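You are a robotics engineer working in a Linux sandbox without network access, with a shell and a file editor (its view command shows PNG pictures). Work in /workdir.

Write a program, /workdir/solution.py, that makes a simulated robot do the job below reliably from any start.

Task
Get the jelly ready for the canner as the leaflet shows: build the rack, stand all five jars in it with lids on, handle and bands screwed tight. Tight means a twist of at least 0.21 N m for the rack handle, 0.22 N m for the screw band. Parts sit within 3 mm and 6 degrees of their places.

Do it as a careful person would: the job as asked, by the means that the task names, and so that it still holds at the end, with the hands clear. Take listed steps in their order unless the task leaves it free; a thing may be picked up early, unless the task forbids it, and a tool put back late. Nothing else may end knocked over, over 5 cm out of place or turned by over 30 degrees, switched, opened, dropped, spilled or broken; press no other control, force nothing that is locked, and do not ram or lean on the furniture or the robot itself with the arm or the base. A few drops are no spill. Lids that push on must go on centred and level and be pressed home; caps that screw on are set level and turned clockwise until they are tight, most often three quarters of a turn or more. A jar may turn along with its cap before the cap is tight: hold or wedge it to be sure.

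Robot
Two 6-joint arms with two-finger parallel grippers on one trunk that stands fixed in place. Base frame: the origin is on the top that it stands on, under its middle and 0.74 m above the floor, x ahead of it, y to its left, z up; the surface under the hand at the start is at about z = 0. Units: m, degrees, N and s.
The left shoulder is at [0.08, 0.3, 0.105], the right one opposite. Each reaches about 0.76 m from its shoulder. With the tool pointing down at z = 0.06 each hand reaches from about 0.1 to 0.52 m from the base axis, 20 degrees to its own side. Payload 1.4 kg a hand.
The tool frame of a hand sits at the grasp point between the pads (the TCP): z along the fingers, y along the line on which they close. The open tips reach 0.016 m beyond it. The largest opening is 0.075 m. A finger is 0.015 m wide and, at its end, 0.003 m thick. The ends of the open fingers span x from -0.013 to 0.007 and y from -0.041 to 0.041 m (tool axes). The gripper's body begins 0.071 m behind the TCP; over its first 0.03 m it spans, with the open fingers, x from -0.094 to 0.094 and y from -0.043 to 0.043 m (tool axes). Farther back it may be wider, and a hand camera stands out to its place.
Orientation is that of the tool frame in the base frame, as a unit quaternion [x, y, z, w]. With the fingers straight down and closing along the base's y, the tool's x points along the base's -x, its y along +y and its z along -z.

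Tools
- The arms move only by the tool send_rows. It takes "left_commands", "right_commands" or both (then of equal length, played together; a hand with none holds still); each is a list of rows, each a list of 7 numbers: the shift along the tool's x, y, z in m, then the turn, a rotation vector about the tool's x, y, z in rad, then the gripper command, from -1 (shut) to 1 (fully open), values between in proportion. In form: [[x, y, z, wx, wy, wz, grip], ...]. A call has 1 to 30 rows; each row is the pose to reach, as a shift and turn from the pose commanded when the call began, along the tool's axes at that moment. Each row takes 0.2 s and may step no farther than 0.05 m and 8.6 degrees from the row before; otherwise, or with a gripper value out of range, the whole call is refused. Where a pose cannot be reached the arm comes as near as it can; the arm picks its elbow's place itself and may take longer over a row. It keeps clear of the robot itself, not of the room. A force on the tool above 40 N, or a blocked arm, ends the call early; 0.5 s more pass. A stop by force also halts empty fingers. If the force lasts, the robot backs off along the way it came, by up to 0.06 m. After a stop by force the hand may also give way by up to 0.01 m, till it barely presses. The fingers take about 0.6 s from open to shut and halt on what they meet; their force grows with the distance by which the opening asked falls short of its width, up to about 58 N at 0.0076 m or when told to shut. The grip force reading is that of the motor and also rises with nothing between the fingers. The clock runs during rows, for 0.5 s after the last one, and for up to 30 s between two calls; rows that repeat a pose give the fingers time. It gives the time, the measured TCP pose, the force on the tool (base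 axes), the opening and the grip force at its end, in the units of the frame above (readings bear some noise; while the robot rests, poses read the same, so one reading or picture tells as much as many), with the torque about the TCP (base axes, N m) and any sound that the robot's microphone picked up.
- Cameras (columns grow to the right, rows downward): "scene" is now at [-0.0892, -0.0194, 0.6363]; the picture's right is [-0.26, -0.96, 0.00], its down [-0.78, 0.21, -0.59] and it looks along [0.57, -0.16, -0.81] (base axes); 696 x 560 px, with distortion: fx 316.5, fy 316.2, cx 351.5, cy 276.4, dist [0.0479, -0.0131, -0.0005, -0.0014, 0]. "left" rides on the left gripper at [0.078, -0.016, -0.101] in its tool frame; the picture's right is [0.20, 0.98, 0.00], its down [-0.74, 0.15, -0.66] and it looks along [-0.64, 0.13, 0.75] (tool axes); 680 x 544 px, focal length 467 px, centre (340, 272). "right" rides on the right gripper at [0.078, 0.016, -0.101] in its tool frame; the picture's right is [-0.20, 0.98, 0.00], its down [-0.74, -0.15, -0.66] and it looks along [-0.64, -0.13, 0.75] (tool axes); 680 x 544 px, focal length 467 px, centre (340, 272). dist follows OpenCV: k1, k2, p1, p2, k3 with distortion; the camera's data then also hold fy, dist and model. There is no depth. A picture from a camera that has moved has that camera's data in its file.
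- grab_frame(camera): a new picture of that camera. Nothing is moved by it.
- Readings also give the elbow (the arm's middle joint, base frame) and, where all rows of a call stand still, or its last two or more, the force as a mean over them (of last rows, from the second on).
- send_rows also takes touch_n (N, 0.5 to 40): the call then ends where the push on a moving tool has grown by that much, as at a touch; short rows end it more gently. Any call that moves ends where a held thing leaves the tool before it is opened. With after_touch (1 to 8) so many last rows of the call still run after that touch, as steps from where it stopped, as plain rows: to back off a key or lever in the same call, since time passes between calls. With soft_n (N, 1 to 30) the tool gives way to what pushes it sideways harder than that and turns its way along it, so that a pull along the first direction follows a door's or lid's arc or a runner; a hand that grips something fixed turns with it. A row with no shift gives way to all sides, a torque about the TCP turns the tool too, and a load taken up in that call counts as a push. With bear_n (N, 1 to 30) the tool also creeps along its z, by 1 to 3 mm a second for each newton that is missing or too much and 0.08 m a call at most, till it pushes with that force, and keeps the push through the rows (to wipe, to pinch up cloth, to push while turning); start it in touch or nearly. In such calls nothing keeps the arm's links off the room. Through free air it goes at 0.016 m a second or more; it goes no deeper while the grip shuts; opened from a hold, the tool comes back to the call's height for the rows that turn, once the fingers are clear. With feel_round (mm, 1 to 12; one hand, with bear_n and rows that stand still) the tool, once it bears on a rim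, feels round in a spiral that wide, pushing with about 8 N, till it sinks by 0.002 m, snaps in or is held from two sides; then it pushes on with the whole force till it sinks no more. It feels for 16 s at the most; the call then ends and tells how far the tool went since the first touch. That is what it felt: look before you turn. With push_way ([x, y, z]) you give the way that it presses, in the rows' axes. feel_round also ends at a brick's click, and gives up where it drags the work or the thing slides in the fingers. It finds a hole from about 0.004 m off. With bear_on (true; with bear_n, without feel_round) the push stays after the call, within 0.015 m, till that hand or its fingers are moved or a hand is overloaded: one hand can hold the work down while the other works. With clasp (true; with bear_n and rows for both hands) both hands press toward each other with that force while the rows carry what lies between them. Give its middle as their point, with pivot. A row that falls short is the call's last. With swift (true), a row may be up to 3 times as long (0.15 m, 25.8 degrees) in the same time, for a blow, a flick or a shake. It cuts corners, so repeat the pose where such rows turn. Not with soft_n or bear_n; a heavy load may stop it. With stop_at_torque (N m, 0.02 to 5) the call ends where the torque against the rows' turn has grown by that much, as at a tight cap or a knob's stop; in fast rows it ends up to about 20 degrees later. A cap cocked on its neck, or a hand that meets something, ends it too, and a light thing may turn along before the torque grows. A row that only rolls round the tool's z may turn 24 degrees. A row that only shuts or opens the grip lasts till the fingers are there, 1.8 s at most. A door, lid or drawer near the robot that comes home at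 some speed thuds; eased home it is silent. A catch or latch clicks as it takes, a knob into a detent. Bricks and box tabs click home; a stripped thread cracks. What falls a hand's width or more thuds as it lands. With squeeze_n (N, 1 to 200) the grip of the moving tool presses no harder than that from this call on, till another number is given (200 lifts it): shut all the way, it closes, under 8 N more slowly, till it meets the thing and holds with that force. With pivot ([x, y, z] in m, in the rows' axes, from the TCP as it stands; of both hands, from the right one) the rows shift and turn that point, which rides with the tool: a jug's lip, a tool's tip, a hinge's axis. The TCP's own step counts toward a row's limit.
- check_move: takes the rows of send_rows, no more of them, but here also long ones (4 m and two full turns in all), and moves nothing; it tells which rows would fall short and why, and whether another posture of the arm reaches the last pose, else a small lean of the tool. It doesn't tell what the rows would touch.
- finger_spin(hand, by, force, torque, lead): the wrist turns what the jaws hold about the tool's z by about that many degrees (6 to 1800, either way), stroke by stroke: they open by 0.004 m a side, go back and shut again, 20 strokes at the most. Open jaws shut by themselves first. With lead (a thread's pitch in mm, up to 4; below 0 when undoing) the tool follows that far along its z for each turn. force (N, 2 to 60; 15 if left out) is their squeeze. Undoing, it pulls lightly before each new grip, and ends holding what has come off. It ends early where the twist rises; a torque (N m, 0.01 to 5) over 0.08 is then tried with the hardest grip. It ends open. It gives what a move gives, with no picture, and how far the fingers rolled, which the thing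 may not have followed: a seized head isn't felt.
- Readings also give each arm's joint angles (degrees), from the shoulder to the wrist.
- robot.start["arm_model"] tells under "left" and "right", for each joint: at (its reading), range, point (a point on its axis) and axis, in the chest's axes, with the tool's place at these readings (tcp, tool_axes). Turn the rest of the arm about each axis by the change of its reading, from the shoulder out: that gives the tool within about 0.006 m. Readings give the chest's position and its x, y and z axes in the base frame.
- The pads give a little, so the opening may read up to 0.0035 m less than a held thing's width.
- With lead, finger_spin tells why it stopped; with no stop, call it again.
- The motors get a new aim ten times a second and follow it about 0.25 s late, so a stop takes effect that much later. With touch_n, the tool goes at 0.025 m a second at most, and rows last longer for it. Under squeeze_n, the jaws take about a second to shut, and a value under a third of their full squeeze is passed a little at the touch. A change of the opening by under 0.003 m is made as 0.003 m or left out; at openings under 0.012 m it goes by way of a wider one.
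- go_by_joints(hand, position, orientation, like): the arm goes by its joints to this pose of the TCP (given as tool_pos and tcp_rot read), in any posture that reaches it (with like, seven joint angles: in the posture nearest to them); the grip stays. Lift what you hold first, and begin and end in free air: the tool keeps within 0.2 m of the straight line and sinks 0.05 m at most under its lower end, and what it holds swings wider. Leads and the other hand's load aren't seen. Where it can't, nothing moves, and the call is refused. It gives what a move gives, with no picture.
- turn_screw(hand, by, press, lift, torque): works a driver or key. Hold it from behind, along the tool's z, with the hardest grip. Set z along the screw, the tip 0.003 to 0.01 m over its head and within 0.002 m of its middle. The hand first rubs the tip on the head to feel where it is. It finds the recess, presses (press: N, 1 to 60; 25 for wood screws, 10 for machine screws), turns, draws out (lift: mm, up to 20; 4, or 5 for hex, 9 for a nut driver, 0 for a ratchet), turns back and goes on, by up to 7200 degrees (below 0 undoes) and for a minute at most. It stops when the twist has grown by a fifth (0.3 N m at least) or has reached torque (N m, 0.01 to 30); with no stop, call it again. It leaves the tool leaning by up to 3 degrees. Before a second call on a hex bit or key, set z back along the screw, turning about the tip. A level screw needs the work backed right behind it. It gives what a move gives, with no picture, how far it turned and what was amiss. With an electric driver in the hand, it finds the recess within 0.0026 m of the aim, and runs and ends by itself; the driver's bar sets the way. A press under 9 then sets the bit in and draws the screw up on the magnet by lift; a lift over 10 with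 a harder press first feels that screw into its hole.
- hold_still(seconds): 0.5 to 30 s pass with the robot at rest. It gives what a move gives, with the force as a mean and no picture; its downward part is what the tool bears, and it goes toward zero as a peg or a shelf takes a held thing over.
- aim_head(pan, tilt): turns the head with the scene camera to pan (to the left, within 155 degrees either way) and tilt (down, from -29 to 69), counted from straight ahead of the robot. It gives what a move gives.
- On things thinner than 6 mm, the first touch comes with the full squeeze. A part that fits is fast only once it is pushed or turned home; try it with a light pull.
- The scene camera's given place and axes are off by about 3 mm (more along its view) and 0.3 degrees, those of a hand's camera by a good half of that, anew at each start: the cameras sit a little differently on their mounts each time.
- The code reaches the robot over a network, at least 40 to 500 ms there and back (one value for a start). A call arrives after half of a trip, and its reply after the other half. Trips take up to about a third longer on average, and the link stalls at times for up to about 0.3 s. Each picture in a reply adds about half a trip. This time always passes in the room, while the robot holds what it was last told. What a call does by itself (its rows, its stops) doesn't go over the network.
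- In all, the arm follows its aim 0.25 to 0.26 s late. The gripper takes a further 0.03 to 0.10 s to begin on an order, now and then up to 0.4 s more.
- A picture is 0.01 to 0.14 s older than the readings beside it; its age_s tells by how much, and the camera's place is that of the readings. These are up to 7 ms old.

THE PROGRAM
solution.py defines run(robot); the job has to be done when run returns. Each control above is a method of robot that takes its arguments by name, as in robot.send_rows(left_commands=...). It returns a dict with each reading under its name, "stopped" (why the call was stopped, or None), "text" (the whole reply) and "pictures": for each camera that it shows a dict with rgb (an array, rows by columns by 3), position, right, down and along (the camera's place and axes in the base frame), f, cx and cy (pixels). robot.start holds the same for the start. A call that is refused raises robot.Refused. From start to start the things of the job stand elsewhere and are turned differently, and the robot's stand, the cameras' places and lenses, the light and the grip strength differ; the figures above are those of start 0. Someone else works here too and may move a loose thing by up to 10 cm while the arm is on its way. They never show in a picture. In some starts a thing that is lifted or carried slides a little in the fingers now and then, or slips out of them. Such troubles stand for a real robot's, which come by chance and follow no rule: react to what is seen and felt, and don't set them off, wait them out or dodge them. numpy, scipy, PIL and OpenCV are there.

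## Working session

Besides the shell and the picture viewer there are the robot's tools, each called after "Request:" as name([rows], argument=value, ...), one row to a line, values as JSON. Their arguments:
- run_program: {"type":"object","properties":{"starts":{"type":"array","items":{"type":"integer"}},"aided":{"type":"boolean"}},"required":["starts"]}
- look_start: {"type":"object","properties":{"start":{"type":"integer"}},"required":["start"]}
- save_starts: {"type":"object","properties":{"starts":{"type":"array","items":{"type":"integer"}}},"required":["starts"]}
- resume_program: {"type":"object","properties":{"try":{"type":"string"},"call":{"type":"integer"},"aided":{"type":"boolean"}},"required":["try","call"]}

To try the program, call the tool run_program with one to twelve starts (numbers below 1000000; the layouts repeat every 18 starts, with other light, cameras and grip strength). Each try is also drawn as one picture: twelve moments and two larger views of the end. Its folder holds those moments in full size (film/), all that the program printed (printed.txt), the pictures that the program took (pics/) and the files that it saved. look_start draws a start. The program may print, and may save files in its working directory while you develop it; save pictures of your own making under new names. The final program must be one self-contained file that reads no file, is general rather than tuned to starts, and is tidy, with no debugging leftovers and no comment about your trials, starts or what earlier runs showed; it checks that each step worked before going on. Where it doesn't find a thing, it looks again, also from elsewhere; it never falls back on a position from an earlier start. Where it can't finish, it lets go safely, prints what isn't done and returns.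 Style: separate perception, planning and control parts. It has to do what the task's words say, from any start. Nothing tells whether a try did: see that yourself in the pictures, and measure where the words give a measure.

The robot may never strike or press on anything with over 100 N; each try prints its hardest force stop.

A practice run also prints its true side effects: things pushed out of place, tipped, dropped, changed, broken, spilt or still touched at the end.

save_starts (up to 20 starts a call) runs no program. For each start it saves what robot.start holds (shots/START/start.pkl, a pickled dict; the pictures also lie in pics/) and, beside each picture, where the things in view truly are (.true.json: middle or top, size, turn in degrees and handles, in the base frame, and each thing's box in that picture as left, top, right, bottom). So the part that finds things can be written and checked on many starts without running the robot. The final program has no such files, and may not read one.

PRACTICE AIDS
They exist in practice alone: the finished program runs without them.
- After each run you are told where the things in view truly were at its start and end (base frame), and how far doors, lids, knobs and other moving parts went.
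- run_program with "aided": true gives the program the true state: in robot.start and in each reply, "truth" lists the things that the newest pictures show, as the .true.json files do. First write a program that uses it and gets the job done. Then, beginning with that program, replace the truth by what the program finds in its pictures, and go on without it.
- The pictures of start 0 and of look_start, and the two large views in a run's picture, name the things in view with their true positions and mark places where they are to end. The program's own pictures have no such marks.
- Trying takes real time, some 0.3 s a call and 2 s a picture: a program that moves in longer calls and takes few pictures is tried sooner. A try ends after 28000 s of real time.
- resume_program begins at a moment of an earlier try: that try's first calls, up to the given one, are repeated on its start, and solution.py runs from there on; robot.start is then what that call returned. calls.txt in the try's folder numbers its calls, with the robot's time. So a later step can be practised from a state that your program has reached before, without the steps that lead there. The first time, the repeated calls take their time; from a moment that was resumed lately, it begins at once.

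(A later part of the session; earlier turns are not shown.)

```bash
cd /workdir; cat dev/src/23_parts.py dev/src/24_survey.py dev/src/25_world.py
```

```text
# ---------------------------------------------------------------------------
# The parts
# ---------------------------------------------------------------------------

@dataclass(eq=False)
class Kind:
    """What is known of a sort of part. Heights count from its foot."""

    name: str
    shape: Turned
    hull: list              # cylinders (radius, from, to) that enclose it
    marks: list             # spots (colour, point, size) by which it shows from afar
    least: tuple            # how well those marks and its outline have to show
    rests: list             # poses in which it may lie on a level top
    seat: float             # height of its foot in the finished rack
    entry: float            # height of its foot where it begins to go into that seat
    count: int = 1
    folds: int = 36         # turns about its z that leave it the same
    grip_height: float = 0.0
    grip_width: float = 0.0
    grip_depth: float = 0.008    # how far beyond the TCP the gripped spot lies
    squeeze: float = 25
    weight: float = 0.1
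    seat_leans: tuple = (-30, 40)    # how far the hand may lean, in degrees, and still see it go in


def lying(middle, height, headings):
    """Poses on the side, with the point `middle` of the axis over the origin at that height."""
    return [pose(rot(UP * np.radians(angle)) @ rot((0, np.pi / 2, 0)), height * UP) @ pose(place=-middle * UP)
            for angle in headings]


RINGS = [0.0658 * heading(0.4 * np.pi * k) for k in range(5)]
STUD_TOP, PUCK_TOP, BAND_ON_JAR = 0.053, 0.017, 0.0513
JAR_BODY = [(0, 3.4), (23.2, 3.4), (23.2, 40.6), (17.45, 47.7)]
JAR_RIMS = [(23.2, 3.4), (23.2, 40.6), (26, 2.2)]
JAR_WALLS = [[(23.2, 3.4), (23.2, 40.6)], [(26, 1), (26, 40.6)], [(23.2, 40.6), (17.45, 47.7)]]
LIDDED_JAR = Turned(JAR_BODY + [(17.45, 62), (22, 62), (22, 63.3), (0, 63.3)],
                    JAR_RIMS + [(22, 62), (22, 63.3), (8, 63.3)], JAR_WALLS)
PLATE = Turned([(0, 0), (30, 0), (30, 6), (0, 6)], [(104, 6)])

SPACER = Kind(
    'spacer', Turned([(4.35, 0), (10, 0), (10, 26), (4.35, 26)],
                     [(9.3, 26), (5.05, 26), (10, 0.75), (5.05, 0)], [[(10, 1), (10, 25)]]),
    hull=[(0.01, 0, 0.026)], marks=[('steel', z * UP, 0.005) for z in (0.007, 0.019)], least=(0.25, 0.3),
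    rests=[pose()] + lying(0.013, 0.01, range(0, 180, 30)), seat=0.006, entry=STUD_TOP,
    grip_height=0.019, grip_width=0.02, squeeze=20)
DIVIDER = Kind(
    'divider', Wheel(([(4.6, 0), (13, 0), (13, 14), (4.6, 14)], [(12.3, 14), (4.6, 14)], [[(13, 3), (13, 13)]]),
                     [middle + 0.0019 * UP for middle in RINGS], 0.02945, 0.0016),
    hull=[(0.097, 0, 0.0035), (0.013, 0, 0.014)],
    marks=[('steel', middle + 0.0295 * out, 0.002) for middle in RINGS for out in ring(8)[0]], least=(0.025, 0.42),
    rests=[pose(rot(UP * np.radians(angle))) for angle in range(0, 72, 4)], seat=0.032, entry=STUD_TOP, folds=5,
    grip_height=0.009, grip_width=0.025, grip_depth=0.0115, squeeze=40, weight=0.5)
HANDLE = Kind(
    'handle', Turned([(0, 0), (8.15, 0), (8.15, 10), (4.95, 14), (4.95, 86.3), (11, 86.3), (15.8, 90.4),
                      (15.8, 107.6), (11, 111.7), (0, 111.7)], [(8.15, 0), (15.8, 90.4), (15.8, 107.6), (11, 111.7)],
                     [[(8.15, 0), (8.15, 10)], [(4.95, 14), (4.95, 86.3)], [(15.8, 90.4), (15.8, 107.6)]]),
    hull=[(0.008, 0, 0.086), (0.016, 0.086, 0.112)],
    marks=[('knob', 0.099 * UP, 0.008)] + [('steel', z * UP, 0.003) for z in np.arange(0.005, 0.08, 0.014)],
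    least=(0.08, 0.52), rests=[pose()] + lying(0.099, 0.014, range(0, 360, 6)), seat=0.046, entry=STUD_TOP,
    grip_height=0.099, grip_width=0.0316, grip_depth=0.005, squeeze=40, weight=0.5, seat_leans=(-60, 10))
JAR = Kind(
    'jar', Turned(JAR_BODY + [(17.45, 53.6), (0, 53.6)], JAR_RIMS + [(17.45, 53.6), (20.8, 61), (17.6, 61)], JAR_WALLS),
    hull=[(0.026, 0, 0.047), (0.022, 0.047, 0.062)], marks=[('jelly', 0.012 * UP, 0.012)] + [('red', z * UP, 0.012) for z in (0.005, 0.025, 0.05)],
    least=(0.25, 0.25), rests=[pose()], seat=0.006, entry=0.036, count=5, grip_height=0.055, grip_width=0.042, weight=1.3)
LID = Kind(
    'lid', Turned([(0, 0), (22, 0), (22, 1.3), (0, 1.3)], [(22, 1.3), (22, 0), (8, 1.3)]),
    hull=[(0.022, 0, 0.002)], marks=[('steel', np.zeros(3), 0.012)], least=(0.3, 0.6),
    rests=[pose(place=0.011 * UP)], seat=0.068, entry=0.07, count=5,
    grip_height=0.0005, grip_width=0.044, grip_depth=0.0115, squeeze=8)
BAND = Kind(
    'band', Turned([(22.4, 0), (24.6, 0), (24.5, 12.8), (23.85, 13.5), (17.1, 13.5), (17.1, 12.5), (22.4, 12.5)],
                   [(23.85, 13.5), (17.1, 13.5), (24.6, 0.1), (24.25, 2.35), (22.4, 0)], [[(24.55, 3), (24.55, 12)]]),
    hull=[(0.0246, 0, 0.0135)], marks=[('gold', 0.021 * out + 0.012 * UP, 0.004) for out in ring(10)[0]],
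    least=(0.08, 0.45), rests=[pose()], seat=0.062, entry=0.0693, count=5,
    grip_height=0.008, grip_width=0.0495, grip_depth=0.009)
SEALED_JAR = replace(
    JAR, shape=Turned(JAR_BODY + [(17.45, 51.3), (24.6, 51.3), (24.5, 64.1), (23.85, 64.8), (0, 64.8)],
                      JAR_RIMS + [(23.85, 64.8), (17.1, 64.8), (24.6, 51.4), (24.25, 53.65)],
                      JAR_WALLS + [[(24.55, 54.3), (24.55, 63.3)]]),
    hull=[(0.026, 0, 0.065)], grip_height=BAND_ON_JAR + BAND.grip_height, grip_width=BAND.grip_width,
    grip_depth=BAND.grip_depth, squeeze=60, weight=1.4)
KINDS = (SPACER, DIVIDER, HANDLE, JAR, LID, BAND)    # in the leaflet's order


def hull_points(kind, frame):
    return apply(frame, np.vstack([ring(int(8 + 500 * radius))[0] * radius + z * UP for radius, low, high in kind.hull
                                   for z in np.linspace(low, high, int((high - low) / 0.012) + 2)]))


@dataclass(eq=False)
class Part:
    kind: Kind
    frame: np.ndarray

    @property
    def middle(self):
        return apply(self.frame, self.kind.hull[-1][2] / 2 * UP)

    @property
    def upright(self):
        return abs(self.frame[2, 2]) > 0.7

    def columns(self):
        """The room that it takes, as columns for a map of heights."""
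        slope = np.hypot(*self.frame[:2, 2])
        ends = [(apply(self.frame, [low * UP, high * UP]), radius) for radius, low, high in self.kind.hull]
        return [(axis, radius, axis[:, 2].max() + radius * slope) for axis, radius in ends]


# ---------------------------------------------------------------------------
# Perception: the table as the head camera shows it
# ---------------------------------------------------------------------------

# Log ratios of red and of blue to green, counted from those of the table's wood.
COLOURS = {'wood': (0.02, 0), 'mat': (-0.51, 0.16), 'steel': (-0.29, 0.36), 'jelly': (0.18, 0.3),
           'knob': (0.72, 0.28), 'gold': (-0.14, -0.25), 'cloth': (-0.8, 0.45)}
MAT_TOP = 0.008
MAT_CORNERS = np.array([(-0.15, -0.136, 0), (0.15, -0.136, 0), (0.15, 0.136, 0), (-0.15, 0.136, 0)])
LEAFLET_CORNERS = np.array([(0.13, 0.209, 0.22), (0, 0.209, 0.003), (0, -0.209, 0.003), (0.13, -0.209, 0.22)])
MAT = Lines((MAT_CORNERS[k - 1], MAT_CORNERS[k], 40) for k in range(4))
LEAFLET = Lines((LEAFLET_CORNERS[k], LEAFLET_CORNERS[k + 1], 40) for k in range(3))
LEVEL = np.array([0.01, 0.01, 1e-4, 1e-4, 1e-4, 0.04])    # spread of a thing that can only slide and turn


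class Overview:
    """A picture from the head, redrawn as plans of the table: one for each colour and height."""

    CELL = 0.0025
    GRID = np.stack(np.meshgrid(np.arange(-0.04, 0.72, CELL), np.arange(-0.85, 0.85, CELL), [0.0], indexing='ij'),
                    -1)[:, :, 0]

    def __init__(self, view):
        self.view = view
        tones = np.log(cv2.GaussianBlur(view.rgb.astype(np.float32), (0, 0), 0.6) + 4)
        chroma = tones[..., [0, 2]] - tones[..., 1:2]
        pixels = view.project(self.GRID[:240:4, 140:-140:4])
        table = sample(chroma, pixels)[view.shows(pixels)]
        wood = table[(table[:, 0] > 0.15) & (table[:, 1] < -0.15)]
        chroma -= np.median(wood, 0) if len(wood) > 20 else (0.3, -0.42)
        likeness = np.array([np.exp(-np.sum((chroma - c) ** 2, -1) / 0.03) for c in COLOURS.values()], np.float32)
        self.shares = dict(zip(COLOURS, likeness / (likeness.sum(0) + 1e-3)))
        self.shares['red'] = self.shares['jelly'] + self.shares['knob']
        self.pixels = cache(lambda height: view.project(self.GRID + height * UP))

    def plan(self, colour, height, unseen=0.0):
        """How much of a colour shows at each spot of that height."""
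        pixels = self.pixels(round(height, 3))
        return np.where(self.view.shows(pixels), sample(self.shares[colour], pixels), np.float32(unseen))

    def patch(self, colour, height, length, width, ahead=0.0):
        """A colour's mean share in a rectangle round each spot, or round a spot that lies farther ahead."""
        mean = cv2.blur(self.plan(colour, height, unseen=0.4), (round(width / self.CELL), round(length / self.CELL)))
        return np.roll(mean, -round(ahead / self.CELL), 0)

    def peaks(self, score, apart, count):
        """The cells of the highest scores that are not too near each other."""
        size = 2 * round(apart / self.CELL) + 1
        cells = np.argwhere((score == cv2.dilate(score, np.ones((size, size), np.uint8))) & (score > 0.01))
        return [tuple(cell) for cell in cells[np.argsort(-score[tuple(cells.T)])[:count]]]

    def best_fits(self, shape, score, height, count):
        fits = [fit_outline(self.view, shape, [pose(place=self.GRID[cell] + height * UP)], LEVEL, 0.01)
                for cell in self.peaks(score, 0.08, count)]
        return [frame for frame, fit in sorted(fits, key=lambda found: -found[1]) if fit > 0.35]

    def find_mats(self):
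        score = self.patch('mat', MAT_TOP, 0.3, 0.27) - self.patch('mat', MAT_TOP, 0.34, 0.31)
        return self.best_fits(MAT, score * (score > 0.06), MAT_TOP, 2)

    def find_leaflet(self):
        score = (self.patch('steel', 0.017, 0.02, 0.42, 0.01) - self.patch('steel', 0, 0.02, 0.42, -0.01)
                 - 0.6 * self.patch('steel', 0.017, 0.02, 0.48, 0.01))
        score[-20:] = 0
        return self.best_fits(LEAFLET, score, 0, 1)

    def find_plate(self):
        score = self.patch('steel', PLATE_TOP, 0.17, 0.17) - 1.3 * self.patch('steel', PLATE_TOP, 0.27, 0.27)
        return self.best_fits(PLATE, score, 0, 3)[:1]

    def candidates(self, kind, zone, count):
        """Poses within the zone at which a kind's marks show best, each with how well they do."""
        @cache
        def contrast(colour, height, size):
            plan = self.plan(colour, height)
            near, far = (cv2.GaussianBlur(plan, (0, 0), sigma / self.CELL) for sigma in (0.7 * size, 2.5 * size))
            return near - 1.2 * far

        def score(rest):
            by_colour = {}
            for colour, point, size in kind.marks:
                x, y, z = apply(rest, point)
                by_colour.setdefault(colour, []).append(np.roll(
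                    contrast(colour, round(z + MAT_TOP / 2, 3), size), (-round(x / self.CELL), -round(y / self.CELL)), (0, 1)))
            means = np.maximum([np.mean(plans, 0) for plans in by_colour.values()], 0)
            return means.prod(0) ** (1 / len(means)) * zone

        scores = np.array([score(rest) for rest in kind.rests])
        best = scores.max(0)
        return [(shifted(kind.rests[scores[:, row, column].argmax()], self.GRID[row, column]), best[row, column])
                for row, column in self.peaks(best, 0.03, count)]


def hide_robot(view, arms):
    """Masks the mast, the arms and the plates that they stand on."""
    view.hide(tube_points((0, 0, -0.02), (0, 0, 0.06), 0.06))
    view.hide(tube_points((0, 0, 0), (-0.12, 0, 0.45), 0.028))
    for arm in arms:
        view.hide(BASES[arm.side] + box_points((-0.04, -0.105, 0), (0.04, 0.105, 0.01), 1))
        for link, points in zip(link_frames(arm.side, arm.q), (COLUMN, UPPER_ARM, FOREARM, WRIST)):
            view.hide(apply(link, points))
        view.hide(apply(arm.tool, hand_points(arm.side, FULL_OPENING)))


# ---------------------------------------------------------------------------
# Perception: what is known of the table
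# ---------------------------------------------------------------------------

class World:
    """The furniture, the rack with what has been put into it, and the loose parts."""

    def __init__(self):
        self.mats, self.leaflet, self.rack = [], None, None
        self.cloth, self.pucks, self.loose, self.ghosts = [], [], [], []
        self.placed = {}    # the poses, in the rack's frame, of parts by their kind and place

    def seat(self, kind, place):
        """Where a part belongs. Lids and bands belong on their jar, wherever that stands in its ring."""
        if kind in (LID, BAND) and (JAR, place) in self.placed:
            spot = self.placed[JAR, place][:3, 3] * (1, 1, 0)
        else:
            spot = RINGS[place] * (kind.count > 1)
        return self.rack @ pose(place=spot + kind.seat * UP)

    def racked(self, skip=()):
        return [Part(kind, self.rack @ frame) for (kind, place), frame in self.placed.items() if (kind, place) not in skip]

    def inside_mat(self, point):
        """How far a point lies inside the edge of a mat; below 0 outside them."""
        return max(np.min(MAT_CORNERS[2, :2] - np.abs(apply(inverse(mat), point)[:2])) for mat in self.mats)

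    def ground(self, point):
        return MAT_TOP * (self.inside_mat(point) > 0)

    def beside_mats(self):
        """The strips outside the mats, which hold baskets and trays, with their heights."""
        strips = []
        for mat, sign in zip(sorted(self.mats, key=lambda mat: mat[1, 3]), (-1, 1)):
            corners = mat[:3, 3] + [(x, sign * y, 0) for x, y in ((-0.15, 0.168), (0.17, 0.168), (0.17, 0.4), (-0.15, 0.4))]
            full = any(abs(outline[:, 1].mean() - corners[:, 1].mean()) < 0.15 for outline in self.cloth)
            strips.append((corners, 0.012 * full, 0.085 if full else 0.055))
        return strips

    def columns(self, without=None, skip=()):
        """All that an arm has to keep clear of, each as a ground outline, a radius round it and a height."""
        columns = [(np.zeros(3), 0.06, 0.05), (np.zeros(3), 0.035, 0.7), (self.rack[:3, 3], PLATE_RADIUS, PLATE_TOP),
                   (self.rack[:3, 3], 0.004, STUD_TOP), *self.beside_mats()]
        for base in BASES.values():
            columns += [(base, 0.052, 0.14), (base + MAT_CORNERS * (0.25, 0.75, 0), 0, 0.008)]
        for part in np.linspace(0, 1, 24):
            edge = apply(self.leaflet, LEAFLET_CORNERS[1:3] + 1.5 * part * (LEAFLET_CORNERS[0] - LEAFLET_CORNERS[1]))
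            columns.append((edge, 0.005, edge[0, 2] + 0.01))
        columns += [(apply(mat, MAT_CORNERS), 0, MAT_TOP) for mat in self.mats]
        columns += [(outline, 0, 0.105) for outline in self.cloth] + [(puck, 0.012, PUCK_TOP) for puck in self.pucks]
        return columns + [c for part in self.loose + self.racked(skip) if part is not without for c in part.columns()]

    def find_furniture(self, view):
        """Finds the mats, the leaflet and the rack plate. Returns whether all are known."""
        overview = Overview(view)
        if len(mats := overview.find_mats()) == 2:
            self.mats = mats
            cloth = cv2.morphologyEx((overview.plan('cloth', 0.08) > 0.7).view(np.uint8), cv2.MORPH_OPEN, np.ones((7, 7)))
            outlines = cv2.findContours(cloth * self.zone(0.34), cv2.RETR_EXTERNAL, cv2.CHAIN_APPROX_SIMPLE)[0]
            self.cloth = [Overview.GRID[tuple(cv2.convexHull(outline)[:, 0].T[::-1])] for outline in outlines]
        self.leaflet = next(iter(overview.find_leaflet()), self.leaflet)
        self.rack = next(iter(overview.find_plate()), self.rack)
        return len(self.mats) == 2 and self.leaflet is not None and self.rack is not None

    def zone(self, beyond):
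        """The cells of an overview that lie at most so far to the side of the mats' middles."""
        sides = [mat[1, 3] for mat in self.mats]
        x, y = Overview.GRID[..., 0], Overview.GRID[..., 1]
        return (y > min(sides) - beyond) & (y < max(sides) + beyond) & (x < self.mats[0][0, 3] + 0.33)

    def open_zone(self):
        """The cells of an overview where a loose part may lie."""
        zone = self.zone(0.24).view(np.uint8)
        behind_leaflet = apply(self.leaflet, np.vstack([LEAFLET_CORNERS[1:3], LEAFLET_CORNERS[[3, 0]] * (2, 1.3, 0)]))
        for corners in [behind_leaflet] + [corners + MAT_CORNERS * (0.2, 0, 0) + (0.03, 0, 0) for corners, _, _ in self.beside_mats()]:
            cells = (corners - Overview.GRID[0, 0])[:, 1::-1] / Overview.CELL
            cv2.fillConvexPoly(zone, cells.round().astype(np.int32), 0)
        return zone

    def update(self, view):
        """Checks the loose parts against a picture and adds missing ones. Returns the kinds that leave a doubt."""
        overview, zone, doubtful = Overview(view), self.open_zone(), set()
        for part in self.racked():
            view.hide(hull_points(part.kind, part.frame), 2)
        for kind in (JAR, BAND, HANDLE, DIVIDER, LID, SPACER):
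            if kind is DIVIDER:
                view.hide(apply(self.rack, ring(20)[0] * PLATE_RADIUS + PLATE_TOP * UP), 1)
                view.hide(apply(self.leaflet, LEAFLET_CORNERS + np.outer((0.04, 0.008, -0.008, -0.04), (0, 1, 0))), 1)
            wanted = kind.count - sum(placed is kind for placed, _ in self.placed)
            if wanted and not self.update_kind(overview, zone, kind, wanted):
                doubtful.add(kind)
            for part in self.loose:
                if part.kind is kind:
                    view.hide(hull_points(kind, part.frame), 2)
        return doubtful

    def update_kind(self, overview, zone, kind, wanted):
        view = overview.view
        spots = [(Part(kind, shifted(frame, self.ground(frame[:3, 3]) * UP)), colour)
                 for frame, colour in overview.candidates(kind, zone, wanted + 4) if colour > kind.least[0]]
        known = [part for part in self.loose if part.kind is kind]
        kept = [part for part in known if any(distance(part.middle, spot.middle) < 0.02 for spot, _ in spots)
                or view.shows(view.project(hull_points(kind, part.frame))).mean() < 0.8]
        taken = [part.middle for part in kept + self.ghosts if part.kind is kind]
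        found = []
        for spot, colour in spots if len(kept) < wanted else ():
            spot.frame, fit = fit_outline(view, kind.shape, [spot.frame], (0.008, 0.008, 0.003, 0.08, 0.08, 0.1), 0.012)
            if fit > kind.least[1]:
                found.append((fit * colour, spot))
        for _, spot in sorted(found, key=lambda entry: -entry[0]):
            if len(kept) < wanted and all(distance(spot.middle, other) > 0.03 for other in taken):
                kept.append(spot)
                taken.append(spot.middle)
        unseen = [part for part in known if part not in kept][:wanted - len(kept)]
        self.loose = [part for part in self.loose if part.kind is not kind] + kept + unseen
        return len(kept) == wanted
```

```bash
cd /workdir; cat dev/src/30_room.py dev/src/31_plan.py dev/src/40_arm.py
```

```text
# ---------------------------------------------------------------------------
# Planning: free space and routes through it
# ---------------------------------------------------------------------------

def box_points(low, high, step=0.009):
    """Points on the faces of a box."""
    ticks = [np.linspace(a, b, int(abs(b - a) / step) + 2) for a, b in zip(low, high)]
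    points = np.stack(np.meshgrid(*ticks), -1).reshape(-1, 3)
    return points[np.any((points == low) | (points == high), axis=1)]


def tube_points(a, b, radius, step=0.02):
    """Points on the wall of a tube from a to b."""
    middles, ways = along_line(a, b, int(np.linalg.norm(np.subtract(b, a)) / step) + 2)
    across = np.linalg.svd(ways[:1])[2][1:]
    return (middles[:, None] + radius * ring(10)[0][:, :2] @ across).reshape(-1, 3)


@cache
def hand_points(side, width):
    """Points on the hand's skin, in tool axes."""
    pieces = [box_points(PALM.min(0), PALM.max(0), 0.012),
              apply(camera_mount(side), box_points((-0.0115, -0.0115, -0.023), (0.0115, 0.0115, 0))),
              tube_points((0.08, 0, -0.11), (-0.02, 0, -0.114), 0.007, 0.012),
              tube_points((-0.044, 0, -0.086), (-0.044, 0, -0.2), 0.031), tube_points((-0.08, 0, -0.086), (-0.08, 0, -0.11), 0.018)]
    for z in np.linspace(0.0155, -0.066, 16):
        low, high, thick = (np.interp(-z, -FINGER_LEVELS[:, 0], FINGER_LEVELS[:, k]) for k in (1, 2, 3))
        for y in (width / 2, width / 2 + thick):
            line = np.linspace((low, y, z), (high, y, z), int((high - low) / 0.008) + 2)
            pieces += [line, line * (1, -1, 1)]
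    return np.vstack(pieces)


COLUMN = tube_points((0, 0, 0), (0, 0, 0.14), 0.055)
UPPER_ARM = tube_points((0.02, 0, 0.09), (0.02, 0, 0.39), 0.05)
FOREARM = np.vstack([tube_points((0.06, 0, 0.425), (0.28, 0, 0.429), 0.04),
                     tube_points((0.02, -0.05, 0.369), (0.02, 0.05, 0.369), 0.05)])
WRIST = np.vstack([tube_points((0.24, 0, 0.355), (0.37, 0, 0.355), 0.034),
                   tube_points((0.265, -0.045, 0.429), (0.265, 0.045, 0.429), 0.036)])


REACH_MARKS = np.array([(0, 0, 0.02), (0.1, 0, -0.1), (-0.1, 0.05, -0.06), (-0.1, -0.05, -0.06)])


def travel(a, b):
    """How far the hand's outermost corners move from one pose to another."""
    return np.linalg.norm(apply(a, REACH_MARKS) - apply(b, REACH_MARKS), axis=1).max()


def backed(tool, back, up=0.0):
    return shifted(tool, up * UP - back * tool[:3, 2])


class Room:
    """The height of whatever stands on each spot of the table, with everything grown by several margins."""

    MARGINS = (0.014, 0.008, 0.003, 0.0)
    CELL = 0.002
    CORNER = np.array([-0.5, -0.9])
    SHAPE = np.array([900, 650])

    def __init__(self, columns, bodies=None):
        """A column is a ground outline, a radius round that and a height. Bodies are points on the other arm."""
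        self.bodies = None if bodies is None else cKDTree(bodies)
        self.tops = np.empty((len(self.MARGINS), *self.SHAPE), np.float32)
        for top, margin in zip(self.tops, self.MARGINS):
            top[:] = 0.3 * margin
            for outline, radius, height in sorted(columns, key=lambda column: column[2]):
                cells = np.round((np.reshape(outline, (-1, 3))[:, :2] - self.CORNER) / self.CELL * 8).astype(np.int32)
                level = height + margin * (1 if height > 0.02 else 0.3)
                cv2.fillConvexPoly(top, cells, level, shift=3)
                cv2.polylines(top, [cells[np.r_[:len(cells), 0]]], False, level,
                              max(1, round(2 * (radius + margin) / self.CELL)), shift=3)

    def cells(self, points):
        cells = ((points[..., :2] - self.CORNER) / self.CELL + 0.5).astype(int)
        return np.clip(cells[..., 1], 0, self.SHAPE[0] - 1), np.clip(cells[..., 0], 0, self.SHAPE[1] - 1)

    def crowding(self, points):
        """How many of the margins these points break."""
        rows, columns = self.cells(points)
        broken = int(np.sum(np.any(points[:, 2] <= self.tops[:, rows, columns], axis=1)))
        if self.bodies is not None and broken < len(self.MARGINS):
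            nearest = self.bodies.query(points[::2], distance_upper_bound=0.03)[0].min()
            broken = max(broken, int(np.sum(nearest < np.add(self.MARGINS, 0.008))))
        return broken


class Mover:
    """An arm with a certain opening and cargo, for asking where it may be."""

    def __init__(self, model, width, cargo=None):
        self.model, self.side, self.level = model, model.side, cargo is not None
        self.points = hand_points(self.side, round(width, 3))
        if cargo is not None:
            self.points = np.vstack([self.points, cargo])

    def body(self, tool, q):
        links = link_frames(self.side, q)
        return np.vstack([apply(tool, self.points), apply(links[2], FOREARM), apply(links[3], WRIST)])

    def crowding(self, tool, room, margin=0.03):
        """How many of the room's margins the arm breaks in this pose, and its joints; infinitely many out of reach."""
        q = self.model.joints(tool, margin)
        return np.inf if q is None else room.crowding(self.body(tool, q)), q

    def polar(self, tool):
        """A pose as its bearing from the arm's base and the same pose swung to bearing zero."""
        swing = bearing(tool[:3, 3] - BASES[self.side])
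        return swing, pose(rot((0, 0, -swing))) @ shifted(tool, -BASES[self.side])

    def unfold(self, swing, tool):
        return pose(rot((0, 0, swing)), BASES[self.side]) @ tool

    def sweep(self, a, b, room, allowed):
        """Joints along the arc from one pose to another, or None where it is more crowded than allowed."""
        (swing_a, flat_a), (swing_b, flat_b) = self.polar(a), self.polar(b)
        length = max(travel(flat_a, flat_b), abs(swing_b - swing_a) * (0.05 + max(flat_a[0, 3], flat_b[0, 3])))
        parts = np.linspace(0, 1, int(length / 0.01) + 2)
        path = [solve_joints(self.side, a)] + [None] * (len(parts) - 1)
        for k in sorted(range(1, len(parts)), key=lambda k: -(k & -k)):
            tool = self.unfold(swing_a + (swing_b - swing_a) * parts[k], blend(flat_a, flat_b, parts[k]))
            crowding, path[k] = self.crowding(tool, room, -0.01)
            if crowding and crowding > allowed(tool):
                return None
        return path if np.abs(np.diff(path, axis=0)).max() < 0.3 else None

    def waypoints(self, start, goal):
        """Poses to pass through: over either end, drawn in or raised. Without cargo, also tipped up."""
        (swing_a, flat_a), (swing_b, flat_b) = self.polar(start), self.polar(goal)
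        turns = [flat_a[:3, :3], flat_b[:3, :3]]
        if self.level:
            turns += [rot((0, 0, np.pi / 2 - bearing(turn[:, 1]))) @ turn for turn in turns]
        else:
            turns += [tool_pose(0, 0, lean)[:3, :3] for lean in (0.1, 0.5)]
        poses = [backed(end, back, up) for end in (start, goal) for back in (0, 0.03) for up in (0.015, 0.035, 0.06, 0.09)]
        for swing, radius in ((swing_a, flat_a[0, 3]), (swing_b, flat_b[0, 3])):
            poses += [self.unfold(swing, pose(turn, (r, 0, z))) for turn in turns
                      for r in (radius, radius - 0.04, 0.18, 0.25, 0.32, 0.4) for z in (0.08, 0.11, 0.14, 0.17, 0.21, 0.25)]
        return poses

    def route(self, start, goal, room):
        """The shortest free way by a few waypoints, as a list of legs of joints, or None."""
        ends = [(end, min(self.crowding(end, room, -0.1)[0], 3)) for end in (start, goal)]
        for usual in (0, 1, 2):
            def allowed(tool):
                return max([usual] + [crowding - int(travel(tool, end) / 0.03) for end, crowding in ends])

            if (direct := self.sweep(start, goal, room, allowed)) is not None:
                return [direct]
            nodes = [tool for tool in self.waypoints(start, goal) if self.crowding(tool, room)[0] <= allowed(tool)]
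            if legs := self.link([start, goal] + nodes, room, allowed):
                return legs
        return None

    def link(self, nodes, room, allowed):
        """Searches for a chain of free legs from the first node to the second."""
        marks = np.array([apply(node, REACH_MARKS) for node in nodes])
        lengths = np.linalg.norm(marks[:, None] - marks, axis=3).max(2) + 0.04
        legs, queue = {0: []}, [(lengths[0, k] + 1.3 * lengths[k, 1], lengths[0, k], 0, k) for k in range(2, len(nodes))]
        heapq.heapify(queue)
        tries = 1500
        while queue and tries:
            _, length, a, b = heapq.heappop(queue)
            if b in legs:
                continue
            tries -= 1
            if (leg := self.sweep(nodes[a], nodes[b], room, allowed)) is None:
                continue
            legs[b] = legs[a] + [leg]
            if b == 1:
                return legs[b]
            for k in set(range(len(nodes))) - set(legs):
                total = length + lengths[b, k]
                heapq.heappush(queue, (total + 1.3 * lengths[k, 1] * (k != 1) - (k == 1), total, b, k))
        return None


# ---------------------------------------------------------------------------
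# Planning: grasps, and the hops by which a part gets to its place
# ---------------------------------------------------------------------------

LEANS = (-30, -20, -10, 0, 10, 20, 30, 40)
STEEP_LEANS = (-90, -75, -60, -52, -45, -38, 45, 52, 60, 75, 90)    # for parts that may lie on their side
CROWDING_COSTS = (0, 0.7, 2.5)
HOP_COST = 3.0
APPROACH, PLAY, HOVER = 0.06, 0.016, 0.016
BAND_TILT = np.radians(9)


@dataclass
class Spot:
    """A pose for a part: its place in the rack if that has a number, else somewhere to rest on the way."""

    frame: np.ndarray
    place: int = None
    cost: float = 0.0


@dataclass
class Hop:
    part: Part
    side: str
    tool: np.ndarray
    spot: Spot
    cost: float


def grasp(kind, lean, phase=0):
    """The tool's pose in the frame of a part that it holds."""
    return backed(tool_pose(kind.grip_height * UP, np.radians(phase), np.radians(lean)), kind.grip_depth)


def turned(tool, frame, angle):
    """The tool's pose after the part at `frame` has been turned about its axis."""
    return frame @ pose(rot(UP * angle)) @ inverse(frame) @ tool


def tipped(tool, centre, angle):
    """The tool's pose when it leans farther by turning about a point."""
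    return pose(rot(-angle * tool[:3, 1]), centre) @ shifted(tool, -centre)


def picking_poses(kind, frame, tool):
    return [backed(tool, 0, 0.004), backed(tool, APPROACH), backed(tool, APPROACH / 2), backed(tool, 0.01, 0.025)]


def seating_poses(kind, frame, tool):
    poses = [backed(tool, 0, 0.002), backed(tool, 0, kind.entry - kind.seat + HOVER), backed(tool, 0.04)]
    if kind is HANDLE:
        poses += [turned(tool, frame, -angle) for angle in (0.4, 0.8, 1.2)]
    if kind is BAND:
        poses.append(backed(tipped(tool, frame[:3, 3], BAND_TILT), 0, 0.01))
    if kind is SEALED_JAR:
        poses.append(backed(tool, APPROACH))
    return poses


def strain(q, tool):
    """How awkward a posture is."""
    spare = np.minimum(q - JOINT_LOW, JOINT_HIGH - q)
    return 0.25 * q[5] ** 2 + 0.6 * q[4] ** 2 + 3 * tool[2, 1] ** 2 + 5 * np.sum(np.maximum(0.25 - spare, 0))


def stance(model, kind, frame, hold, room, passes):
    """The cost and the tool pose of the best way round to hold a part so, given the poses that the hand passes."""
    mover, options, best = Mover(model, kind.grip_width + PLAY), [], (np.inf, None)
    for k in range(kind.folds):
        tool = frame @ pose(rot(UP * 2 * np.pi * k / kind.folds)) @ hold
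        if abs(tool[2, 1]) < 0.45 and (q := model.joints(tool, 0.07)) is not None:
            options.append((strain(q, tool), k, tool))
    for cost, _, tool in sorted(options):
        worst = 0
        for passed in passes(kind, frame, tool):
            if worst >= len(CROWDING_COSTS) or cost + CROWDING_COSTS[worst] >= best[0]:
                break
            worst = max(worst, mover.crowding(passed, room, 0.04)[0])
        if worst < len(CROWDING_COSTS) and cost + CROWDING_COSTS[worst] < best[0]:
            best = cost + CROWDING_COSTS[worst], tool
    return best


class Planner:
    def __init__(self, world, models):
        self.world, self.models = world, models

    def seat_room(self, kind, place, without=None):
        own = [(JAR, place), (LID, place), (BAND, place)] if kind.count > 1 else [(kind, 0)]
        return Room(self.world.columns(without, own))

    def rests(self, part, room):
        """Free spots near the rack where a part may be set down."""
        world, kind = self.world, part.kind
        free = cv2.distanceTransform((room.tops[-1] < MAT_TOP + 1e-3).view(np.uint8), cv2.DIST_L2, 5) * Room.CELL
        sides, radius = [mat[1, 3] for mat in world.mats], kind.hull[0][0]
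        points = np.array([(x, y, 0) for x in np.arange(0.13, world.leaflet[0, 3] - 0.05, 0.015)
                           for y in np.arange(min(sides) - 0.1, max(sides) + 0.1, 0.015)])
        spare = np.minimum(free[room.cells(points)], np.hypot(*(points - world.rack[:3, 3])[:, :2].T) - PLATE_RADIUS) - radius
        chosen = []
        for k in np.argsort(np.hypot(*(points - world.rack[:3, 3])[:, :2].T) - 2 * np.minimum(spare, 0.05)):
            if (len(chosen) < 14 and spare[k] > 0.02 and abs(world.inside_mat(points[k])) > min(radius, 0.04) + 0.012
                    and all(distance(points[k], other) > 0.065 for other in chosen)):
                chosen.append(points[k] + world.ground(points[k]) * UP)
        spots = [Spot(pose(place=point + 0.002 * UP * (kind is LID)), cost=9 * (kind is LID) + 2 * (kind is HANDLE))
                 for point in chosen]
        if kind is LID:
            taken = [other.middle for other in world.loose if other is not part]
            spots += [Spot(pose(place=puck * (1, 1, 0) + (PUCK_TOP + 0.002) * UP)) for puck in world.pucks
                      if all(distance(puck, other) > 0.045 for other in taken)]
        if kind in (SPACER, HANDLE):
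            half = kind.hull[-1][2] / 2
            spots += [Spot(shifted(rest, point), cost=1) for point in chosen
                      if free[room.cells(point)] > half + 0.03 and abs(world.inside_mat(point)) > half + 0.012
                      and distance(point, world.rack[:3, 3]) > PLATE_RADIUS + half + 0.02
                      for rest in lying(half, kind.hull[-1][0] - 0.004 * (kind is HANDLE), range(0, 360, 45))][:32]
        return spots

    def holds(self, kind, spot, room, keys):
        """For each arm and grasp, the cost and the tool pose of holding a part at this spot."""
        found = {}
        for side, lean, phase in keys:
            if distance(spot.frame[:3, 3], BASES[side]) > 0.72:
                continue
            if spot.place is not None and not kind.seat_leans[0] <= lean <= kind.seat_leans[1]:
                continue
            passes = picking_poses if spot.place is None else seating_poses
            cost, tool = stance(self.models[side], kind, spot.frame, grasp(kind, lean, phase), room, passes)
            if tool is not None:
                slant = np.arccos(-tool[2, 2]) if spot.place is None else 1.5 * np.radians(lean)
                found[side, lean, phase] = cost + spot.cost + slant ** 2, tool
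        return found

    def next_hop(self, kind, places):
        """The first hop of the cheapest way to get one of the loose parts of a kind into one of these places."""
        leans = LEANS + STEEP_LEANS * (kind in (SPACER, HANDLE))
        keys = list(itertools.product(SIDES, leans, range(0, 360 // kind.folds, 12)))
        parts = [part for part in self.world.loose if part.kind is kind]
        rooms = {part: Room(self.world.columns(part)) for part in parts}
        picks = [(part, self.holds(kind, Spot(frame), rooms[part], keys)) for part in parts
                 for frame in [part.frame] + [part.frame @ pose(rot((0, np.pi, 0)), 0.026 * UP)] * (kind is SPACER)]
        onward = {}
        for place in places:
            spot = Spot(self.world.seat(kind, place), place)
            room = self.seat_room(kind, place, parts[0] if len(parts) == 1 else None)
            self.merge(onward, spot, self.holds(kind, spot, room, keys), 0)
        best = self.cheapest(picks, onward)
        if best and best.cost < 2 * HOP_COST or not any(holds for _, holds in picks):
            return best
        part = min((min(holds.values(), key=first)[0], k, part) for k, (part, holds) in enumerate(picks) if holds)[2]
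        picks = [pick for pick in picks if pick[0] is part]
        rests = [(spot, self.holds(kind, spot, rooms[part], keys)) for spot in self.rests(part, rooms[part])]
        for _ in range(3):
            before = dict(onward)
            for spot, holds in rests:
                rest = min((cost + before[key][0] for key, (cost, _) in holds.items() if key in before), default=np.inf)
                self.merge(onward, spot, holds, rest + HOP_COST)
        return min(filter(None, (best, self.cheapest(picks, onward))), key=lambda hop: hop.cost, default=None)

    @staticmethod
    def merge(onward, spot, holds, rest):
        """Notes this spot as the one to go to with each grasp for which it is the cheapest so far."""
        for key, (cost, _) in holds.items():
            if cost + rest < onward.get(key, (np.inf,))[0]:
                onward[key] = cost + rest, spot

    @staticmethod
    def cheapest(picks, onward):
        hops = [Hop(part, key[0], tool, onward[key][1], cost + onward[key][0])
                for part, holds in picks for key, (cost, tool) in holds.items() if key in onward]
        return min(hops, key=lambda hop: hop.cost, default=None)

    def turning(self, kind, place, frame):
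        """The arm, tool pose and angle for the longest clockwise strokes on a part in the rack, or None."""
        room, options, step = self.seat_room(kind, place), [], np.pi / 18
        for side, lean in itertools.product(SIDES, LEANS):
            mover = Mover(self.models[side], kind.grip_width + 0.01)
            tools = [turned(frame @ grasp(kind, lean), frame, -k * step) for k in range(36)]
            crowding = np.array([max(mover.crowding(passed, room, 0.07)[0] for passed in (tool, backed(tool, 0.025)))
                                 for tool in tools])
            for start, count in itertools.product(range(36), range(3, 19 if kind is HANDLE else 10)):
                if (worst := np.roll(crowding, -start)[:count + 1].max()) < len(CROWDING_COSTS):
                    middle = tools[(start + count // 2) % 36]
                    cost = (25 / count + CROWDING_COSTS[int(worst)] + 2 * np.radians(lean) ** 2
                            + strain(solve_joints(side, middle), middle))
                    options.append((cost, side, tools[start], count * step))
        return min(options, key=first)[1:] if options else None

    def lifts(self, place):
        """The arms and tool poses that can take a sealed jar out of its ring, the best first."""
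        room, spot = self.seat_room(JAR, place), Spot(self.world.rack @ self.world.placed[JAR, place], place)
        holds = self.holds(SEALED_JAR, spot, room, itertools.product(SIDES, LEANS, [0]))
        return [(key[0], tool) for key, (_, tool) in sorted(holds.items(), key=lambda item: item[1][0])]

    def meeting(self, side, held, room):
        """Where one hand can twist a jar's band while the other holds its glass: both tool poses, or None."""
        other = SIDES[side == 'left']
        twister = Mover(self.models[side], BAND.grip_width + 0.01, hull_points(SEALED_JAR, held))
        holder = Mover(self.models[other], FULL_OPENING)
        best = 0.012, None
        for tilt, z, x, y in itertools.product((35, 50), (0.08, 0.11, 0.14), (0.2, 0.16, 0.24, 0.28), (0.06, 0.12, 0, -0.06)):
            foot = np.array([x, np.sign(BASES[side][1]) * y, z])
            toward = bearing(foot - BASES[other])
            jar = pose(rot(np.radians(tilt) * heading(toward + np.pi / 2)), foot)
            for lean in (85, 70):
                hold = jar @ backed(tool_pose(0.016 * UP, toward, np.radians(lean + tilt)), 0.004)
                crowding, q = holder.crowding(hold, room, 0.15)
                if crowding or holder.crowding(backed(hold, APPROACH), room, 0.1)[0]:
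                    continue
                body = cKDTree(holder.body(hold, q))
                for spin in np.radians(range(0, 360, 20)):
                    tools = [turned(jar @ inverse(held), jar, spin - angle) for angle in (0, 0.3, 0.6)]
                    states = [twister.crowding(tool, room, 0.1) for tool in tools]
                    if not any(crowding for crowding, _ in states):
                        arms = np.vstack([np.delete(twister.body(tool, q), slice(len(hand_points(side, 0.06)), len(twister.points)), 0)
                                          for tool, (_, q) in zip(tools, states)])
                        gap_between = body.query(arms, distance_upper_bound=0.04)[0].min()
                        best = max(best, (gap_between, (tools[0], hold)), key=first)
            if best[0] > 0.026:
                break
        return best[1]


# ---------------------------------------------------------------------------
# Control: one arm
# ---------------------------------------------------------------------------

FRICTION = np.radians([0.3, 0.75, 0.5, 0.45, 0.52, 0.48])    # how far a moving joint trails its aim
FLEX = np.radians([0, 0.03, 0.02, 0.45, 0.4, 0])              # bend beyond the motor, per N m
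BACKLASH = np.radians([0.18, 0.06, 0.04, 0.03, 0.1, 0.04])
STIFFNESS = np.array([80, 80, 80, 40, 10, 10.0])             # N m a radian


class ArmModel:
    """What lies between an arm's readings and where its hand and camera truly are."""

    SPREAD = np.r_[np.full(6, 0.04), np.full(3, 0.0004), np.full(3, 0.003), (0.6, 1.5, 0.3, 0.6)]

    def __init__(self, side, mount, values=None):
        self.side = side
        self.values = np.zeros(len(self.SPREAD)) if values is None else values
        self.offset = self.values[:6]
        self.mount = mount @ nudge(self.values[6:12])
        self.flex = FLEX * (1 + np.r_[0, self.values[12:16], 0])

    def true_joints(self, read, ways, torques=None):
        torques = gravity_torques(read) if torques is None else torques
        return read + self.offset + self.flex * torques - BACKLASH * ways

    def read_joints(self, true, ways=0):
        read = true - self.offset
        return read - self.flex * gravity_torques(read) + BACKLASH * ways

    def joints(self, tool, margin=0.02):
        """Joints for a true tool pose if the arm can get there, else None."""
        q = solve_joints(self.side, tool)
        if q is None:
            return None
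        read = q - self.offset
        return q if np.all((read > JOINT_LOW + margin) & (read < JOINT_HIGH - margin)) else None


class Arm:
    """Moves one arm in true coordinates, leading each soft joint by what it trails."""

    def __init__(self, robot, side):
        self.robot, self.side = robot, side
        self.model = ArmModel(side, camera_mount(side))
        self.grip = 1.0
        self.load = 0.0
        self.ways = np.zeros(6)
        self.bias = np.zeros(6)
        self.friction = FRICTION.copy()
        self.read = None
        self.take_reading(robot.start)
        self.aim = self.read.copy()

    def take_reading(self, reply):
        side = self.side
        angles = np.array(reply[side + '_joint angles'], float)[[0, 1, 3, 4, 5, 6]] - (0, 0, 90, 90, 90, 0)
        q = np.radians(angles) * ((-1, 1, 1, 1, -1, -1) if side == 'left' else 1)
        told = pose(Rotation.from_quat(reply[side + '_tcp_rot']).as_matrix(), reply[side + '_tool_pos'])
        weights = np.array([10, 10, 10, 1, 1, 1.0])
        system = np.vstack([jacobian(side, q) * weights[:, None], np.eye(6)])
        self.read = q + np.linalg.lstsq(system, np.r_[gap(forward(side, q), told) * weights, np.zeros(6)],
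                                        rcond=None)[0]
        self.width = reply[side + '_gripper_width']
        self.force = np.array(reply.get(side + '_mean force', reply[side + '_wrist_force']))
        self.torque = np.array(reply[side + '_torque'])
        self.stopped = reply.get('stopped')

    @property
    def q(self):
        return self.model.true_joints(self.read, self.ways)

    @property
    def tool(self):
        return forward(self.side, self.q)

    def send(self, aims, **options):
        """Plays a list of joint aims. Returns False if the robot ended it early."""
        tools = [forward(self.side, self.aim)]
        for aim in aims:
            start, end = tools[-1], forward(self.side, np.clip(aim, JOINT_LOW, JOINT_HIGH))
            step = gap(start, end)
            parts = int(max(np.linalg.norm(step[:3]) / 0.049, np.linalg.norm(step[3:]) / 0.147)) + 1
            tools += [blend(start, end, (k + 1) / parts) for k in range(parts)]
        for first in range(0, len(tools) - 1, 30):
            origin = inverse(tools[first])
            steps = [origin @ tool for tool in tools[first + 1:first + 31]]
            rows = [[*map(float, s[:3, 3]), *map(float, rotvec(s[:3, :3])), self.grip] for s in steps]
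            self.take_reading(self.robot.send_rows(**{self.side + '_commands': rows}, **options))
            if self.stopped:
                self.reset_aim()
                return False
        self.aim = np.clip(aims[-1], JOINT_LOW, JOINT_HIGH)
        return True

    def reset_aim(self):
        """Makes the present pose the commanded one, which a stopped call leaves unknown."""
        stopped, self.aim = self.stopped, np.clip(self.read + self.bias, JOINT_LOW, JOINT_HIGH)
        tool = forward(self.side, self.aim)
        self.take_reading(self.robot.go_by_joints(
            hand=self.side, position=[*map(float, tool[:3, 3])],
            orientation=[*map(float, Rotation.from_matrix(tool[:3, :3]).as_quat())]))
        self.stopped = stopped

    def follow(self, path, push=None, **options):
        """Runs through true joint positions, one a row, pressing with the force `push`."""
        last, ways, aims = self.q, self.ways.copy(), []
        travel = np.zeros(6)
        for q in path:
            moving = np.abs(q - last) > 0.002
            travel = np.where(moving & (np.sign(q - last) != ways), 0, travel) + np.abs(q - last) * moving
            ways = np.where(moving, np.sign(q - last), ways)
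            last = np.where(moving, q, last)
            aims.append(self.model.read_joints(q, ways) + self.sag(q, push) + self.friction * ways * (travel > 0))
        done = self.send(aims, **options)
        self.ways = ways
        if done and push is None:
            surplus = (self.aim - self.read - self.sag(last) - self.friction * ways) * (travel > 0.03)
            self.bias += 0.25 * np.clip(surplus, -0.006, 0.006)
            self.friction += 0.1 * np.clip(surplus, -0.006, 0.006) * ways
        return done

    def sag(self, q, push=None):
        """How far the aim has to lie beyond q to bear the load and to press."""
        force = self.load * UP + (0 if push is None else push)
        return self.bias + jacobian(self.side, q)[:3].T @ force / STIFFNESS

    def move(self, tool, straight=True, step=0.03, **options):
        """Goes to a true tool pose, along a line or by the joints, easing into it."""
        start, q0, q1 = self.tool, self.q, solve_joints(self.side, tool)
        way = gap(start, tool)
        rows = int(1.4 * max(np.linalg.norm(way[:3]) / step, np.linalg.norm(way[3:]) / 0.14)) + 2
        parts = np.sin(np.linspace(0, np.pi / 2, rows + 1)[1:] * 0.9) / np.sin(0.45 * np.pi)
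        path = [solve_joints(self.side, blend(start, tool, t)) if straight else None for t in parts]
        return self.follow([q0 + (q1 - q0) * t if q is None else q for q, t in zip(path, parts)], **options)

    def set_grip(self, width, **options):
        self.grip = float(np.clip(2 * width / FULL_OPENING - 1, -1, 1))
        return self.send([self.aim], **options)

    def look(self):
        picture = self.robot.grab_frame(camera=self.side)['pictures'][self.side]
        view = View(picture, self.tool @ self.model.mount)
        hide_hand(view, self.tool, self.width)
        return view
```

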